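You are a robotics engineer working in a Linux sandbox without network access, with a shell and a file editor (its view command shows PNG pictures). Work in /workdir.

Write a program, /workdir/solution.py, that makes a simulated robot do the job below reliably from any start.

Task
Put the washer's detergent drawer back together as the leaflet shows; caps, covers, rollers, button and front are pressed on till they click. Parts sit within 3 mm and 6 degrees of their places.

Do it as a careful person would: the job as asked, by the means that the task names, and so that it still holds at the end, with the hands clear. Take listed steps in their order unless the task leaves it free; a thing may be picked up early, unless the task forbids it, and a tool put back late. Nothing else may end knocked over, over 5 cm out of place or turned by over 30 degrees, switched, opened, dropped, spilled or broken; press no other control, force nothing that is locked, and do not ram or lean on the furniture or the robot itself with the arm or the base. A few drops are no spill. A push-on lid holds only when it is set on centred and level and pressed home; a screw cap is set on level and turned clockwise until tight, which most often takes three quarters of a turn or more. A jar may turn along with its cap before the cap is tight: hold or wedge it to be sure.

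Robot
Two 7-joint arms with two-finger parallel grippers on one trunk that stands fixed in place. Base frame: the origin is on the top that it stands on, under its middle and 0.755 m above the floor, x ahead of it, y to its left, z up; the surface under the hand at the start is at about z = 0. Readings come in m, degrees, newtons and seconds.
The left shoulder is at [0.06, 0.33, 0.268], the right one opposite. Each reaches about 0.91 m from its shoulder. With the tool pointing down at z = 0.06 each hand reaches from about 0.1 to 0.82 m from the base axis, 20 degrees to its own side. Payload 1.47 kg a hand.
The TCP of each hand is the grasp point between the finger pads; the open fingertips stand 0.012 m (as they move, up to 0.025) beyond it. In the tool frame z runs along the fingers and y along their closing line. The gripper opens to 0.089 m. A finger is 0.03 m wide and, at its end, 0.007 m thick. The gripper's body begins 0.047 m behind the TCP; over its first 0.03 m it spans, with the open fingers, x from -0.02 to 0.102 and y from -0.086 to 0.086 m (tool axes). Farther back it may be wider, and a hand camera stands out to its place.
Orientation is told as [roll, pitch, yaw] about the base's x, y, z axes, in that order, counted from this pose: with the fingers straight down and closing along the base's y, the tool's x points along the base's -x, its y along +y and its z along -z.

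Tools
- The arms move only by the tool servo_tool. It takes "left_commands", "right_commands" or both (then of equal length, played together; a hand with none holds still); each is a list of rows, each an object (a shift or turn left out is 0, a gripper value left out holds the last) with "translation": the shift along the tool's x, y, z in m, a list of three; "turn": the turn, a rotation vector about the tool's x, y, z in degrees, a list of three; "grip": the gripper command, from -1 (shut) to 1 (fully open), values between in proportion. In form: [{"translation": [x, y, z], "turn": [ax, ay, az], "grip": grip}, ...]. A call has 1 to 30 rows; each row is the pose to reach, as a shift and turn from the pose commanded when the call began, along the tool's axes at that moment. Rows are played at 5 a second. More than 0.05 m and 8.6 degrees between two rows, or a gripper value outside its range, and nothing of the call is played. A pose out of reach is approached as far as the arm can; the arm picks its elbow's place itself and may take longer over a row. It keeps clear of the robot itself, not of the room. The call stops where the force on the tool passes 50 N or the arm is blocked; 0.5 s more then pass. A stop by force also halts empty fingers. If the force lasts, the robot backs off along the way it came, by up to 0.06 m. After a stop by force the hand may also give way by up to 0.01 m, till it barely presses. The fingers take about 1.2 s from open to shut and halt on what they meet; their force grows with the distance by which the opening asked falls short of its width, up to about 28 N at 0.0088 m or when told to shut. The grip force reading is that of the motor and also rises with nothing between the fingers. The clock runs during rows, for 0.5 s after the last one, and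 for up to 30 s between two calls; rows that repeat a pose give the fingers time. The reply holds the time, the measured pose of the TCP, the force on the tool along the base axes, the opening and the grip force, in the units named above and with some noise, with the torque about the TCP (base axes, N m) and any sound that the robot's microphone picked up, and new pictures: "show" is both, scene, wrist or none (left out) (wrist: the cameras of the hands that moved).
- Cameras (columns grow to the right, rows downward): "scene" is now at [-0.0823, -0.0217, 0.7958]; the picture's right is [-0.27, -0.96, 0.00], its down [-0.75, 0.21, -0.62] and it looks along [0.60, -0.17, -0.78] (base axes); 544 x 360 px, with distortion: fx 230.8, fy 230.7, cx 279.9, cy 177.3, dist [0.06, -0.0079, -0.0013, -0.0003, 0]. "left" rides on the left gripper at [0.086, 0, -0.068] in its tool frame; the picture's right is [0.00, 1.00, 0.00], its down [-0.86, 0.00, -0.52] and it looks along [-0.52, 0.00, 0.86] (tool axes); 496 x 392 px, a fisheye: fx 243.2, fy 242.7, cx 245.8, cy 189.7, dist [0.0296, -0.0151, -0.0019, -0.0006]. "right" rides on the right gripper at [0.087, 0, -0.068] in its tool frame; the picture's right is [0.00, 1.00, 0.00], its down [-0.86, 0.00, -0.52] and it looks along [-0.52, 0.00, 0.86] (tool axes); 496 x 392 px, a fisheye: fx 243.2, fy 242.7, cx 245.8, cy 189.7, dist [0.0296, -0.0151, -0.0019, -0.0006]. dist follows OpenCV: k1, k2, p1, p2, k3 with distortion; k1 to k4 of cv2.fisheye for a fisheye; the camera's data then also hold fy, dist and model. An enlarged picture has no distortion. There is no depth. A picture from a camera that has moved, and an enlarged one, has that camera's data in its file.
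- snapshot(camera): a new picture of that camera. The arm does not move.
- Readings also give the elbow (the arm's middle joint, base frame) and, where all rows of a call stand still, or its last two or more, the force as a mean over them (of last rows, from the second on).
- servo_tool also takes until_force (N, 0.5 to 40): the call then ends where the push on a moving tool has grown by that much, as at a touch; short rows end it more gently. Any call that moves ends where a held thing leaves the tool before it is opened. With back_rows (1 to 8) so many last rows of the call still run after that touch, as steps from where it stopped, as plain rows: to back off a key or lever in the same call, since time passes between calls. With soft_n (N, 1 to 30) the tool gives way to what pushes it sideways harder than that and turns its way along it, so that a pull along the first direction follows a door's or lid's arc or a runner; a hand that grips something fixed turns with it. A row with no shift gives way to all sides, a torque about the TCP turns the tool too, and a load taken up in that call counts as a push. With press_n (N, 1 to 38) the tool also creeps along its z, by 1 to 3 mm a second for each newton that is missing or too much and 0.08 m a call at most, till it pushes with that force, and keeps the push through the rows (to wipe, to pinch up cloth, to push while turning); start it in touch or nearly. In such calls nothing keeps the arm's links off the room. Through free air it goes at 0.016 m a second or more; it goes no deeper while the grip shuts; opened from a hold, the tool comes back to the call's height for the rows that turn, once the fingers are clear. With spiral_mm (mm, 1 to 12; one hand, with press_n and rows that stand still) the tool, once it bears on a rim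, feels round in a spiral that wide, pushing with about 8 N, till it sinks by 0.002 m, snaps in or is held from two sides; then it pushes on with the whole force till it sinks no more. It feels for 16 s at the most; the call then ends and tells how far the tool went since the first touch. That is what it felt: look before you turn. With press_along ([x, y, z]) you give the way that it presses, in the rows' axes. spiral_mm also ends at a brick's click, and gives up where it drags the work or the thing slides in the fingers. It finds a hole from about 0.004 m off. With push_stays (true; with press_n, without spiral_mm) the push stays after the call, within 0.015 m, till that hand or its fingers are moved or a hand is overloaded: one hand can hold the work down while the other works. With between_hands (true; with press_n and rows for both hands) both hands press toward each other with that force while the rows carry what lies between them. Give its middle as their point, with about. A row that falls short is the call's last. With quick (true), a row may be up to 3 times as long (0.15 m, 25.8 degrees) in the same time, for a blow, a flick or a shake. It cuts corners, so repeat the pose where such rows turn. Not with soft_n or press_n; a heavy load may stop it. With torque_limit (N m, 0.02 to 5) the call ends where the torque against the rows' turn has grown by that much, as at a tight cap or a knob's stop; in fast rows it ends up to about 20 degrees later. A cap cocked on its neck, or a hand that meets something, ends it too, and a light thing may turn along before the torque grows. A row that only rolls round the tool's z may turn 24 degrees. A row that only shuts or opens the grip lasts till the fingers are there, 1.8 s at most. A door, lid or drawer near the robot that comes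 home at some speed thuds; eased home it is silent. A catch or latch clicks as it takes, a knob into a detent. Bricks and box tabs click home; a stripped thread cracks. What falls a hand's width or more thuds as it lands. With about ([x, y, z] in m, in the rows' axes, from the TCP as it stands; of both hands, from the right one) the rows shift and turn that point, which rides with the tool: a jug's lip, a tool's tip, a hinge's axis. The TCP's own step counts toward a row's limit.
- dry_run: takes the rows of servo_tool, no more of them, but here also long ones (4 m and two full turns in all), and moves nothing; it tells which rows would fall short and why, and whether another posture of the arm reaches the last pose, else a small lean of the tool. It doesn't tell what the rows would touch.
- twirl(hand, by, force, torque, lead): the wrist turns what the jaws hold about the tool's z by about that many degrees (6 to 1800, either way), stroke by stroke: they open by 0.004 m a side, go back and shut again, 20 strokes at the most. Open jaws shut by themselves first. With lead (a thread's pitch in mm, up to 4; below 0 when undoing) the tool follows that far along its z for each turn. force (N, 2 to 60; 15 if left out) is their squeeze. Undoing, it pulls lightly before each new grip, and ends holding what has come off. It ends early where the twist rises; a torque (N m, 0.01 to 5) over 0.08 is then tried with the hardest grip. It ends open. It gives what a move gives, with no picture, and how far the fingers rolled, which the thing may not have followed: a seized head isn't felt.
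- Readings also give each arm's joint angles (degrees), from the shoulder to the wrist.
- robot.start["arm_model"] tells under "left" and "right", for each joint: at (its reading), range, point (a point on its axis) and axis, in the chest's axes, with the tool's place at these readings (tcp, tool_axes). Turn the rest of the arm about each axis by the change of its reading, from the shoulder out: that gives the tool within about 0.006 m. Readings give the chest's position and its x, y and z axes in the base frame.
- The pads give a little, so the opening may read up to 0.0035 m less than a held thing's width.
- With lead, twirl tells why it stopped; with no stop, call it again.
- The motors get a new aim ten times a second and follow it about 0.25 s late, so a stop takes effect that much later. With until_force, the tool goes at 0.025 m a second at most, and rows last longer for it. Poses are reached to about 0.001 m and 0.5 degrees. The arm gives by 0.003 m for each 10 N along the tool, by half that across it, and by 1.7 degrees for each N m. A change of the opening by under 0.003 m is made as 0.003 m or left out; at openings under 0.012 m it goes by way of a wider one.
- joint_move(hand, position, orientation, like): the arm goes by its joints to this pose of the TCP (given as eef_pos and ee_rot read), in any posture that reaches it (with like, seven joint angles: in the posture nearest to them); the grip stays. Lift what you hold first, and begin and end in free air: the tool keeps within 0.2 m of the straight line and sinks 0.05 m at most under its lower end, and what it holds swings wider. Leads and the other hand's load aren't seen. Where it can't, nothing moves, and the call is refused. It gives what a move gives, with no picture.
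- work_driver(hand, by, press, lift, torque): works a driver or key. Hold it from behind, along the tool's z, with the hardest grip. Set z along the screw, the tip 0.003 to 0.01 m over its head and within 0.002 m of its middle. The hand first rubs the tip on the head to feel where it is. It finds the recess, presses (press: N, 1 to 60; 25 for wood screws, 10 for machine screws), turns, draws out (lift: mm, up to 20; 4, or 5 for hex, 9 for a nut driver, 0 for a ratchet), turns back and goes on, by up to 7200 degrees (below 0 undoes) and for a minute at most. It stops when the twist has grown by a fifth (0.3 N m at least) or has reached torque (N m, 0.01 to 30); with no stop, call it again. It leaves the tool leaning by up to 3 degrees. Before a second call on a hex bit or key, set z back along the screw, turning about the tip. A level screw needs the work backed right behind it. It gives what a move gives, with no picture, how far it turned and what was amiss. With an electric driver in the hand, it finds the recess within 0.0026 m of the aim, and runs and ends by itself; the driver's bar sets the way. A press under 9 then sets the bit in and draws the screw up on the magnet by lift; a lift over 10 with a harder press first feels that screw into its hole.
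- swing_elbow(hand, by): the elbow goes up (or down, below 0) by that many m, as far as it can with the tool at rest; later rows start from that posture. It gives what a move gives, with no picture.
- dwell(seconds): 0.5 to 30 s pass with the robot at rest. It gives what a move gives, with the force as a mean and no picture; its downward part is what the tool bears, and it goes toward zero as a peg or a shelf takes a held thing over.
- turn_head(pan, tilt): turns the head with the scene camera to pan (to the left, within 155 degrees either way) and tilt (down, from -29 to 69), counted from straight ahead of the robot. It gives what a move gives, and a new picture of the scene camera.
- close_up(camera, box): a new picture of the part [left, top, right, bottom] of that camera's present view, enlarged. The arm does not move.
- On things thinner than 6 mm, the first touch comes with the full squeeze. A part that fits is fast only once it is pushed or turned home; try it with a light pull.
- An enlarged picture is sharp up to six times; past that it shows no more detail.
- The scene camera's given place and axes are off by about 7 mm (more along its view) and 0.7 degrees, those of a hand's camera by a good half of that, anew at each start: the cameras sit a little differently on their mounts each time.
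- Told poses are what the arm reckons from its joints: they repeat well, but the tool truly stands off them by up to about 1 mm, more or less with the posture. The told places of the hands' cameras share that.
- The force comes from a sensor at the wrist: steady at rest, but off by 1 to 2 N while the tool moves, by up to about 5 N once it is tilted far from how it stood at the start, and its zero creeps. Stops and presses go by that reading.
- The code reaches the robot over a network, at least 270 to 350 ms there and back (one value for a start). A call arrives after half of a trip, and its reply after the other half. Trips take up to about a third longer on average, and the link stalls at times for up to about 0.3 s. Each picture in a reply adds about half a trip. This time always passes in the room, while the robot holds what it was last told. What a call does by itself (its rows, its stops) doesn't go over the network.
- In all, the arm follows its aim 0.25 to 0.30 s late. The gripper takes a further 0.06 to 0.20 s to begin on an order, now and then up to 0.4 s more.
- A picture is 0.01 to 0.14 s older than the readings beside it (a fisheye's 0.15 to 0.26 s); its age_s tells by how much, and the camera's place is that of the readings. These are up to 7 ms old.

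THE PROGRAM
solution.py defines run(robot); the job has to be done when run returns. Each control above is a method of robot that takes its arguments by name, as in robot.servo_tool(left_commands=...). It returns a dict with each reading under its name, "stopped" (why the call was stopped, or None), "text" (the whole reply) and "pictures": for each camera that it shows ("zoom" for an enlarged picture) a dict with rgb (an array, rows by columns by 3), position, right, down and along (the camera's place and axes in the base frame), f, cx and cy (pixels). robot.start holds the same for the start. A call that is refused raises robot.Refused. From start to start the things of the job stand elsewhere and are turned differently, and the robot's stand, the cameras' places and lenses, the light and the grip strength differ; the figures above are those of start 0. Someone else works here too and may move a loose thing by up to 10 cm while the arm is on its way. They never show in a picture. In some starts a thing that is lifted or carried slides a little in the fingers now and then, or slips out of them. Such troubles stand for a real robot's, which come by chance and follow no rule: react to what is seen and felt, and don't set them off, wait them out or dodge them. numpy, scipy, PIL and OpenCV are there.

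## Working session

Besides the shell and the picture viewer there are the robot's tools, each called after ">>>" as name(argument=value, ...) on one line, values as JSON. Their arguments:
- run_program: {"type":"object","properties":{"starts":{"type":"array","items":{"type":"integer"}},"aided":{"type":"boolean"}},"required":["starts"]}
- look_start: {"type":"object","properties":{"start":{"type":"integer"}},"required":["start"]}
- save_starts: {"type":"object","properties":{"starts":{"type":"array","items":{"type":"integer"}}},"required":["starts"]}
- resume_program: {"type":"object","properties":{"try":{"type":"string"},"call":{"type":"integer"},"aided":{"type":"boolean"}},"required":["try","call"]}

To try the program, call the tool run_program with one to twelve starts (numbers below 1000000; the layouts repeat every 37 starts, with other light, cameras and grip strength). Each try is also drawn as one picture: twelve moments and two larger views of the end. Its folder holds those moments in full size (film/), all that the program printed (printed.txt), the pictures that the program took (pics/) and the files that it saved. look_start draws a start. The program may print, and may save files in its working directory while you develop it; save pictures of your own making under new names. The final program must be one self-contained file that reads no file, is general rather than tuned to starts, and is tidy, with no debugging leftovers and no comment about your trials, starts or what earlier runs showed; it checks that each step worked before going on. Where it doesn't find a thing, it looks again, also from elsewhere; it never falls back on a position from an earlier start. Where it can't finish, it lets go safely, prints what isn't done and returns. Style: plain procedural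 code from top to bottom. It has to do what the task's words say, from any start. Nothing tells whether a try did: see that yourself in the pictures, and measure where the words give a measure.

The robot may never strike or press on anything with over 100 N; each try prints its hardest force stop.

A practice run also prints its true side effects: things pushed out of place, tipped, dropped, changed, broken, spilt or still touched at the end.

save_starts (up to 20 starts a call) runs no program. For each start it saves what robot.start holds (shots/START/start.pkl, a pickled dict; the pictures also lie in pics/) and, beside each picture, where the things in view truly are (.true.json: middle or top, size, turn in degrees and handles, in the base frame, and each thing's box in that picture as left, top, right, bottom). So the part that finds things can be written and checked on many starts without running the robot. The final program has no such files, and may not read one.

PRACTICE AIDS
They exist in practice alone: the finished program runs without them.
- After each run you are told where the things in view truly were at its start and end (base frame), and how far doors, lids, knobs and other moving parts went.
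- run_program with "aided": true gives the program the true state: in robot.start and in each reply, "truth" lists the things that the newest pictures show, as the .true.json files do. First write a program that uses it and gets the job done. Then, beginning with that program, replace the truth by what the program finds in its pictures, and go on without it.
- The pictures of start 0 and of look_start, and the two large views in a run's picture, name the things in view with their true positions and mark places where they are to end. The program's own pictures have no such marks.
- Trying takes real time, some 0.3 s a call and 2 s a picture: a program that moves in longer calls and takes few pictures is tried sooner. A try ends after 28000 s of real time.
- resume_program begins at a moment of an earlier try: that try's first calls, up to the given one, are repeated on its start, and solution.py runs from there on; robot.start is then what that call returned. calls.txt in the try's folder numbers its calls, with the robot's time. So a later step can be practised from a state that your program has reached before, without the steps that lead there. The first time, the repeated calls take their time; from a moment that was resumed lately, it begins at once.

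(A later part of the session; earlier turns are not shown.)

View /workdir/dev/b.png

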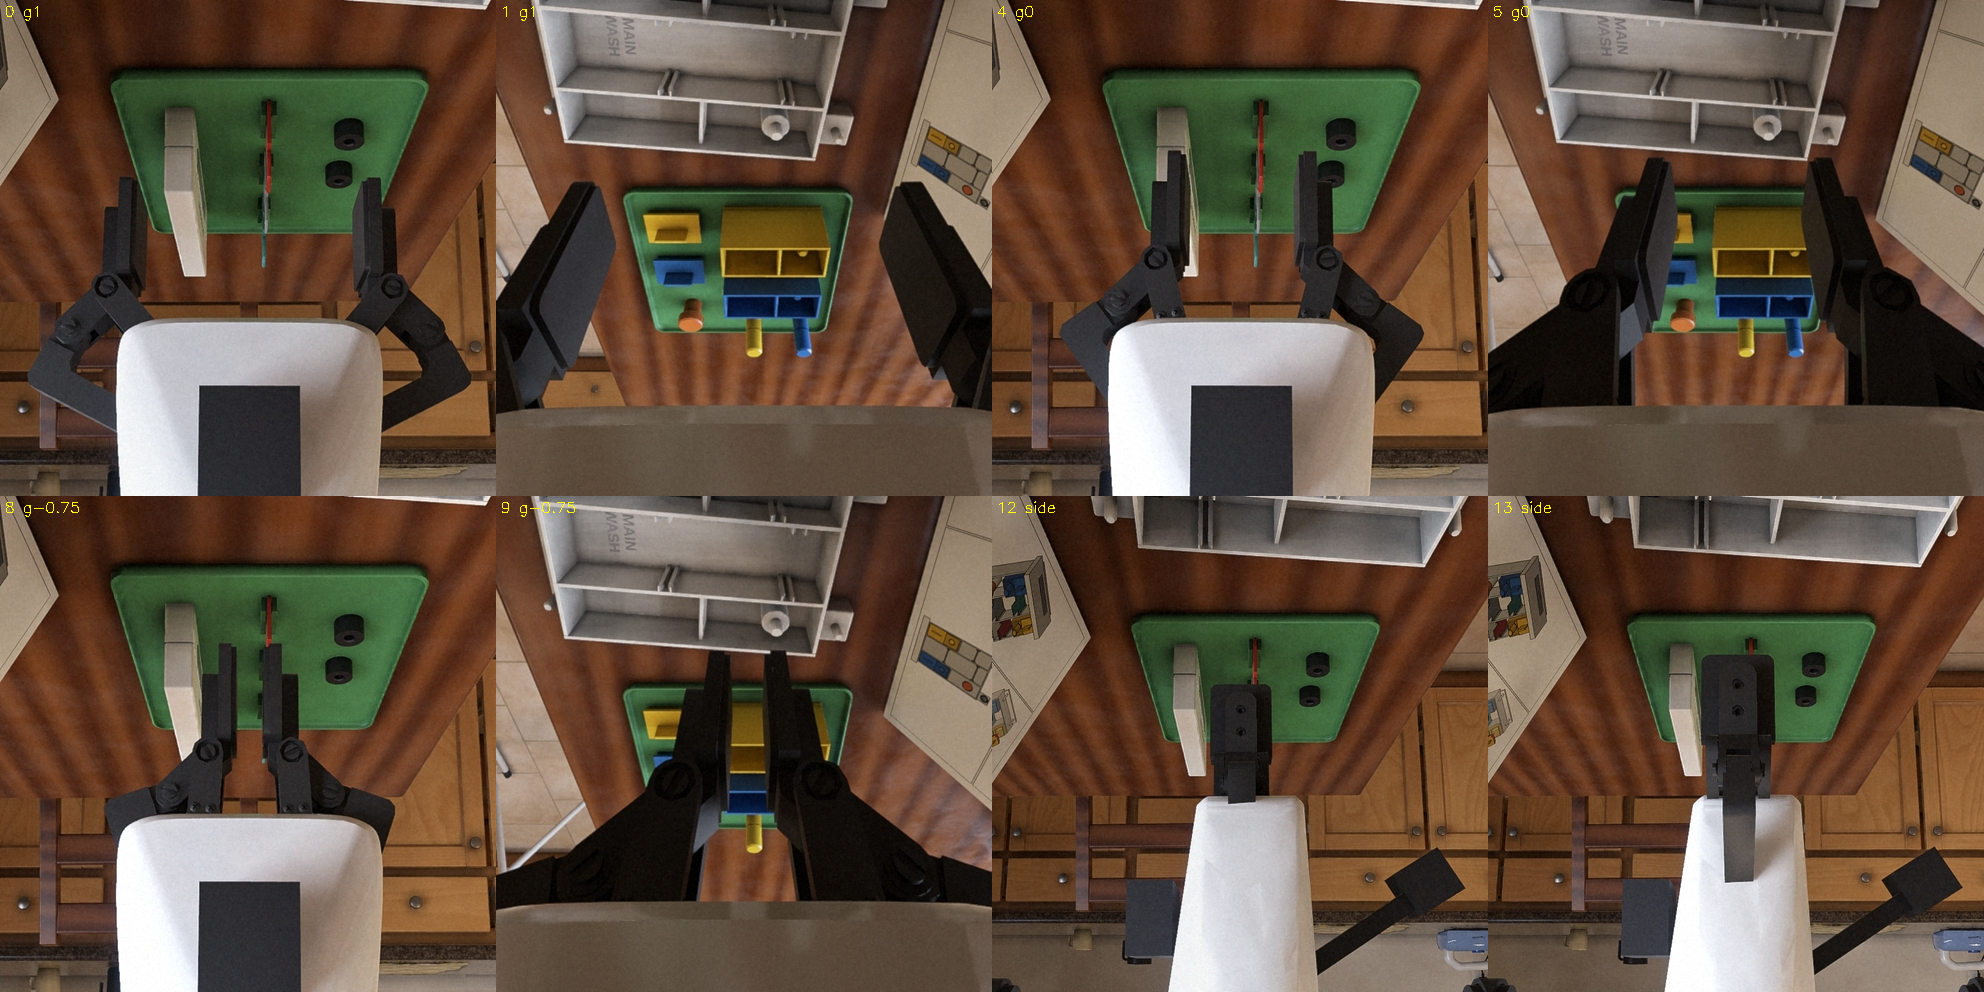

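```bash
mkdir -p /workdir/src && cd /workdir/src && cat > a_shapes.py <<'EOF'
"""Puts the washer's detergent drawer back together.

Lengths are in mm, angles in degrees, and poses are 4 x 4 matrices in the robot's base frame.
Every thing is found by laying a model of its edges over the pictures of the hand cameras.
"""
import cv2
import numpy as np
from numpy.linalg import inv, norm
from scipy.spatial.transform import Rotation

# ---------------------------------------------------------------------------------- frames

X, Y, Z = np.eye(3)


def frame(at=(0, 0, 0), turn=(0, 0, 0)):
    """The pose (or stack of poses) with this origin and this rotation vector."""
    at, turn = np.asarray(at, float), np.asarray(turn, float)
    pose = np.zeros(np.broadcast_shapes(at.shape, turn.shape)[:-1] + (4, 4))
    pose[..., :3, :3] = Rotation.from_rotvec(turn, degrees=True).as_matrix()
    pose[..., :3, 3] = at
    pose[..., 3, 3] = 1
    return pose


def spin(angle):
    return frame(turn=angle * Z)


def carry(pose, points):
    return np.asarray(points, float) @ pose[:3, :3].T + pose[:3, 3]


def raised(pose, height):
    return frame(height * Z) @ pose


def turn_of(pose):
    return Rotation.from_matrix(pose[:3, :3]).as_rotvec(degrees=True)


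def yaw_of(pose):
    return np.degrees(np.arctan2(pose[1, 0], pose[0, 0]))


def tilt_of(pose):
    return np.degrees(np.arccos(np.clip(pose[2, 2], -1, 1)))


def bearing(angle):
    return np.array([np.cos(np.radians(angle)), np.sin(np.radians(angle)), 0])


def unit(vectors):
    return vectors / np.maximum(norm(vectors, axis=-1, keepdims=True), 1e-9)


# ---------------------------------------------------------------------------------- shapes


def box(x0, x1, y0, y1, z0, z1):
    return [min(x0, x1), min(y0, y1), z0], [max(x0, x1), max(y0, y1), z1]


def drum(x, y, radius, z0, z1, top_radius=None):
    return x, y, radius, top_radius or radius, z0, z1


def inside(shape, points, margin=0.0):
    """Which points lie in the shape grown by the margin."""
    points = points[:, None]
    low, high = shape["boxes"][:, 0] - margin, shape["boxes"][:, 1] + margin
    x, y, r0, r1, z0, z1 = shape["drums"].T
    z = points[..., 2]
    radius = r0 + (r1 - r0) * np.clip((z - z0) / (z1 - z0), 0, 1) + margin
    in_drum = (np.hypot(points[..., 0] - x, points[..., 1] - y) < radius) & (z > z0 - margin) & (z < z1 + margin)
    return ((points > low) & (points < high)).all(2).any(1) | in_drum.any(1)


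def screened(shape, points, eye, shrink=0.15):
    """Which points the shape hides from the eye."""
    ray = eye - points
    ray = np.where(np.abs(ray) < 1e-6, 1e-6, ray)[:, None]
    points = points[:, None]
    a, b = (shape["boxes"][:, 0] + shrink - points) / ray, (shape["boxes"][:, 1] - shrink - points) / ray
    enter, leave = np.minimum(a, b).max(2), np.maximum(a, b).min(2)
    hidden = ((enter < leave) & (leave > 0) & (enter < 1)).any(1)
    x, y, r0, r1, z0, z1 = shape["drums"].T
    dx, dy = points[..., 0] - x, points[..., 1] - y
    square, mixed = ray[..., 0] ** 2 + ray[..., 1] ** 2, dx * ray[..., 0] + dy * ray[..., 1]
    gap = mixed ** 2 - square * (dx ** 2 + dy ** 2 - (np.minimum(r0, r1) - shrink) ** 2)
    root = np.sqrt(np.maximum(gap, 0))
    a, b = (z0 + shrink - points[..., 2]) / ray[..., 2], (z1 - shrink - points[..., 2]) / ray[..., 2]
    enter = np.maximum((-mixed - root) / square, np.minimum(a, b))
    leave = np.minimum((-mixed + root) / square, np.maximum(a, b))
    return hidden | ((gap > 0) & (enter < leave) & (leave > 0) & (enter < 1)).any(1)


def steps(start, end, step):
    count = max(1, int(round(abs(end - start) / step)))
    return start + (np.arange(count) + 0.5) * (end - start) / count


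def solid(boxes=(), drums=(), rings=(), step=1.5):
    """A shape made of boxes and upright drums, with points along its outer edges and on its skin."""
    shape = {"boxes": np.array(boxes, float).reshape(-1, 2, 3), "drums": np.array(drums, float).reshape(-1, 6)}
    points, along, skin = [], [], []
    for corners in shape["boxes"]:
        for axis in range(3):
            a, b = (axis + 1) % 3, (axis + 2) % 3
            run = steps(*corners[:, axis], step)
            across = [0.2 * (i * np.eye(3)[a] + j * np.eye(3)[b]) for i in (-1, 1) for j in (-1, 1)]
            for at_a in corners[:, a]:
                for at_b in corners[:, b]:
                    edge = np.zeros((len(run), 3))
                    edge[:, axis], edge[:, a], edge[:, b] = run, at_a, at_b
                    edge = edge[sum(inside(shape, edge + shift).astype(int) for shift in across) == 1]
                    points.append(edge)
                    along.append(np.tile(np.eye(3)[axis], (len(edge), 1)))
        spans = [np.linspace(low, high, 2 + int((high - low) / (3 * step))) for low, high in corners.T]
        skin.append(np.stack(np.meshgrid(*spans), -1).reshape(-1, 3))
    circles = list(rings)
    for x, y, r0, r1, z0, z1 in shape["drums"]:
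        circles += [(x, y, r0, z0), (x, y, r1, z1)]
        skin += [[x, y, z] + r0 * bearing(angle)[None] for z in np.linspace(z0, z1, 2 + int((z1 - z0) / (3 * step)))
                 for angle in range(0, 360, 30)]
    for x, y, radius, z in dict.fromkeys(circles):
        outward = np.array([bearing(angle) for angle in steps(0, 360, 57 * step / max(radius, 5))])
        edge = [x, y, z] + radius * outward
        if (x, y, radius, z) not in rings:
            free = ~inside(shape, edge + 0.3 * outward, 0.05)
            edge, outward = edge[free], outward[free]
        points.append(edge)
        along.append(np.cross(Z, outward))
    skin = np.vstack(skin)
    shape.update(points=np.vstack(points), along=np.vstack(along), step=step, skin=skin[~inside(shape, skin, -0.3)],
                 middle=(skin.min(0) + skin.max(0)) / 2, radius=norm(np.ptp(skin, axis=0)) / 2)
    return shape


def walls(length, width, height, thick, floor):
    return [box(-length, length, -width, width, 0, floor)] + [
        wall for side in (-1, 1) for wall in (box(-length, length, side * width, side * (width - thick), 0, height),
                                              box(side * length, side * (length - thick), -width, width, 0, height))]


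def drawer_shape():
    """The drawer: x runs toward its front, y to the left."""
    boxes, drums = walls(100, 78, 42, 3, 3) + [box(100, 123, -70, 70, 0, 4)], []
    for side in (-1, 1):
        boxes += [box(-100, 100, 28 * side, 31 * side, 0, 42), box(-8, -5, 31 * side, 75 * side, 0, 30),
                  box(-129, -100, 44 * side, 74 * side, 0, 23.5)]
        for x, y, foot, top in (-116, 59 * side, 23.5, 39), (112, 55 * side, 4, 34):
            drums += [drum(x, y, 4, foot, top - 2), drum(x, y, 4, top - 2, top, 2.5)]
        for x, y, half in (-70, 0, 28), (20, 0, 28), (-55, -53, 22):
            for rib in (-1, 1):
                span = y + side * half, y + side * (half - 4)
                boxes += [box(x + 1.9 * rib, x + 4.9 * rib, *span, 3, 38), box(x + 3.7 * rib, x + 4.9 * rib, *span, 3, 42)]
    drums += [drum(-65, 53, 11, 3, 33), drum(-65, 53, 5, 33, 45), drum(-65, 53, 5, 45, 47, 3.5)]
    return solid(boxes, drums, step=2)


def divider_shape(half):
    return solid([box(-1.5, 1.5, -half, half, 4, 38), box(-1.5, 1.5, 3 - half, half - 3, 0, 4),
                  box(-1.5, 1.5, -12.7, 12.7, 38, 60)], step=1)


DRAWER = drawer_shape()
NARROW_DIVIDER, WIDE_DIVIDER = divider_shape(21.15), divider_shape(27.15)
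CUP = solid(walls(50, 21.4, 52, 2.4, 2.4) + [box(-6, -3.6, -19, 19, 38, 52)],
            [drum(-28, 0, 5, 2.4, 40), drum(-28, 0, 5, 40, 42, 3.5)])
CAP = solid(drums=[drum(0, 0, 9, 0, 60.5), drum(0, 0, 9, 60.5, 62, 7.5)], rings=[(0, 0, 9.05, 39.5)], step=1)
COVER = solid([box(-25, 25, -18.5, 18.5, 0, 7), box(-28, 28, -21.5, 21.5, 7, 9.5), box(-15, 15, -2, 2, 9.5, 26)], step=1)
BUTTON = solid(drums=[drum(0, 0, 11, 0, 17.6), drum(0, 0, 15, 17.6, 26.7), drum(0, 0, 15, 26.7, 28, 13.6)], step=1)
ROLLER = solid(drums=[drum(0, 0, 12, 0, 14)], rings=[(0, 0, 5.3, 14)], step=1)
FRONT = solid([box(-11, 11, -88, 88, 0, 70)], step=2)


def fingertip(width):
    """How far the fingertips stand beyond the TCP at this opening."""
    return np.sqrt(55 ** 2 - (width / 2 - 8.9) ** 2) - 29.7


def hand_boxes(width):
    """The fingers, knuckles and body of a gripper, in its tool frame."""
    tip, boxes = fingertip(width), [box(-20, 20, -50, 50, -80, -47), box(-40, 40, -52, 52, -200, -80)]
    for side in (-1, 1):
        for thick, begin, end in (7, 0, 13), (13, 13, 36), (22, 36, 52), (38, 52, 66), (46, 66, 90):
            boxes.append(box(-15, 15, side * width / 2, side * (width / 2 + thick), tip - end, tip - begin))
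    return boxes
EOF
cat > ../dev/colstat.py <<'EOF'
import sys;sys.path.insert(0,'/workdir/src')
from a_shapes import *
import pickle,json,glob
import matplotlib; matplotlib.use('Agg'); import matplotlib.pyplot as plt
M={'detergent drawer':(DRAWER,'white'),'liquid gate':(WIDE_DIVIDER,'teal'),'powder baffle':(WIDE_DIVIDER,'grey'),'prewash divider':(NARROW_DIVIDER,'red'),'bleach cup':(CUP,'yellow'),'softener cup':(CUP,'blue'),'yellow siphon cap':(CAP,'yellow'),'blue siphon cap':(CAP,'blue'),'yellow cup cover':(COVER,'yellow'),'blue cup cover':(COVER,'blue'),'guide roller':(ROLLER,'black'),'release button':(BUTTON,'orange'),'drawer front panel':(FRONT,'white')}
EOF
python3 -c "import matplotlib; print(matplotlib.__version__)"; python3 -c "
import time;t=time.time()
from a_shapes import *
print(time.time()-t,[ (len(s['points']),len(s['skin'])) for s in (DRAWER,WIDE_DIVIDER,CUP,CAP,COVER,BUTTON,ROLLER,FRONT)])"
```

```text
0.9248714447021484 [(3307, 7486), (478, 942), (1210, 2592), (218, 288), (738, 1466), (345, 168), (185, 72), (536, 1058)]Traceback (most recent call last):
  File "<string>", line 1, in <module>
    import matplotlib; print(matplotlib.__version__)
    ^^^^^^^^^^^^^^^^^
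ModuleNotFoundError: No module named 'matplotlib'
```

```bash
cd /workdir/src && cat > b_arms.py <<'EOF'


# ---------------------------------------------------------------------------------- arms

SHOULDER = {"left": np.array([60, 330, 268.0]), "right": np.array([60, -330, 268.0])}
FINGERS_DOWN = np.diag([-1.0, 1, -1, 1])
FULL_WIDTH = 88.8

link = {}       # the robot and its latest readings
lenses = {}     # for each hand camera: its first picture, its told place on the tool, and the correction to that


def ask(name, **arguments):
    reply = getattr(link["robot"], name)(**arguments)
    link.update(reply)
    return reply


def tool(hand):
    pose = frame(1000 * np.array(link[hand + "_eef_pos"]))
    pose[:3, :3] = Rotation.from_euler("xyz", link[hand + "_ee_rot"], degrees=True).as_matrix()
    return pose @ FINGERS_DOWN


def opening(hand):
    return 1000 * link[hand + "_width"]


def tool_pose(at, yaw, lean=0):
    """Fingers down, turned by the yaw, then leaning their tips toward the camera's side."""
    return frame(at) @ spin(yaw) @ frame(turn=lean * Y) @ FINGERS_DOWN


def outward(hand, at):
    return np.degrees(np.arctan2(at[1] - SHOULDER[hand][1], at[0] - SHOULDER[hand][0]))


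def stance(hand, pose):
    """A tool pose as place, lean and yaw, the yaw counted so that no path crosses the wrist's stop."""
    axis = np.cross(-Z, pose[:3, 2])
    lean = unit(axis) * np.degrees(np.arctan2(norm(axis), -pose[2, 2]))
    stop = outward(hand, pose[:3, 3])
    yaw = (yaw_of(frame(turn=-lean) @ pose @ FINGERS_DOWN) - stop) % 360 + stop
    return np.r_[pose[:3, 3], lean, yaw]


def reaches(hand, pose):
    arm = pose[:3, 3] - 247 * pose[:3, 2] - SHOULDER[hand]
    along = arm @ pose[:3, 2]
    wrist = np.hypot(along, norm(arm - along * pose[:3, 2]) - 76)
    return 200 < wrist < 632 and 30 < stance(hand, pose)[6] - outward(hand, pose[:3, 3]) < 330


def move(hand, *goals, width=None, pace=35, rest=1, **options):
    """Takes the tool through the poses, at most pace mm a row. Returns the last reply."""
    base, path = tool(hand), []
    here = stance(hand, base)
    for goal in goals:
        change = stance(hand, goal) - here
        count = int(max(1, np.ceil(norm(change[:3]) / pace), np.ceil((norm(change[3:6]) + abs(change[6])) / 8)))
        for step in here + change * np.arange(1, count + 1)[:, None] / count:
            path.append(frame(step[:3], step[3:6]) @ spin(step[6]) @ FINGERS_DOWN)
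        path += path[-1:] * rest
        here = here + change
    while True:
        count = next((i for i, pose in enumerate(path[:30]) if norm(turn_of(inv(base) @ pose)) > 165), 30)
        rows = [{"translation": (step[:3, 3] / 1000).tolist(), "turn": turn_of(step).tolist()}
                for step in inv(base) @ np.array(path[:count])]
        if width is not None:
            rows[0]["grip"] = float(np.clip(2 * width / FULL_WIDTH - 1, -1, 1))
        reply = ask("servo_tool", **{hand + "_commands": rows}, **options)
        if reply["stopped"] or len(path) <= count:
            return reply
        base, path = path[count - 1], path[count:]


def set_fingers(hand, width):
    row = {"grip": float(np.clip(2 * width / FULL_WIDTH - 1, -1, 1))}
    return ask("servo_tool", **{hand + "_commands": [row] * 3})


def unfold(hand, at):
    """Brings the arm into its elbow-up posture, with the camera on the far side of the hand."""
    swing = outward(hand, at) * (1 if hand == "right" else -1)
    ask("joint_move", hand=hand, position=(np.array(at) / 1000).tolist(), orientation=[0, 0, 180],
        like=[swing, 0, 0, 90, 0, 90, swing])


# ---------------------------------------------------------------------------------- pictures


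def camera_pose(picture):
    pose = frame(1000 * np.array(picture["position"]))
    pose[:3, :3] = Rotation.from_matrix(np.c_[picture["right"], picture["down"], picture["along"]]).as_matrix()
    return pose


def look(hand, point, radius):
    """A close-up of the ball around the point."""
    lens = lenses[hand]
    whole = lens["picture"]
    ray = carry(inv(tool(hand) @ lens["place"] @ lens["correction"]), point)
    angle = np.arctan2(norm(ray[:2]), ray[2])
    angle *= 1 + sum(k * angle ** (2 * i + 2) for i, k in enumerate(whole["dist"]))
    half = np.clip(whole["f"] * np.arctan(radius / norm(ray)), 42, 150)
    size = np.array(whole["rgb"].shape[1::-1])
    centre = np.clip([whole["cx"], whole["cy"]] + whole["f"] * angle * unit(ray[:2]), half, size - half)
    corners = [int(value) for value in np.r_[centre - half, centre + half]]
    picture = ask("close_up", camera=hand, box=corners)["pictures"]["zoom"]
    return {"rgb": np.asarray(picture["rgb"]), "f": picture["f"], "centre": np.array([picture["cx"], picture["cy"]]),
            "told": camera_pose(picture), "hand": hand, "tool": tool(hand), "width": opening(hand)}


def viewpoint(point, distance, yaw, slant, lean=0):
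    """The tool pose from which the camera sees the point at this distance and slant from the vertical."""
    pose = tool_pose((0, 0, 0), yaw, lean)
    eye = point + distance * (np.cos(np.radians(slant)) * Z - np.sin(np.radians(slant)) * bearing(yaw))
    return frame(eye - carry(pose, lenses["right"]["place"][:3, 3])) @ pose


def connect(robot):
    link.clear()
    link.update(robot.start, robot=robot)
    for hand in SHOULDER:
        picture = robot.start["pictures"][hand]
        lenses[hand] = {"picture": picture, "place": inv(tool(hand)) @ camera_pose(picture), "correction": np.eye(4)}
EOF
cat > ../dev/x_survey.py <<'EOF'

import pickle
def run(robot):
    connect(robot); V=[]
    def shot(h,p,r,tag):
        v=look(h,np.array(p,float),r); v.update(tag=tag,truth=link.get('truth')); V.append(v)
    for h in('left','right'):
        T=tool(h); 
        if T[2,3]<340: move(h,raised(T,350-T[2,3]))
    unfold('left',(400,400,340)); unfold('right',(520,-250,340))
    for y in(-460,-200,100):
        P=np.array([540,y,20.])
        T=viewpoint(P,400,180,12,-6)
        if not reaches('right',T): print('unreach',y)
        r=move('right',T,pace=45)
        shot('right',P,290,'survey')
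        shot('right',P,170,'near')
    P=np.array([520,-190,20.])
    for yaw in(110,180,250):
        r=move('right',viewpoint(P,330,yaw,20),pace=45)
        shot('right',P,190,'cal')
    move('right',tool_pose((520,-350,340),180),pace=45)
    P=np.array([520,120,20.])
    move('left',viewpoint(P,380,180,15),pace=45); shot('left',P,200,'left')
    pickle.dump(dict(views=V,lenses=lenses,start={k:v for k,v in robot.start.items()}),open('survey.pkl','wb'))
    print(link['time_s'])
EOF
cat a_shapes.py b_arms.py ../dev/x_survey.py > ../solution.py
```

```text
(no output)
```

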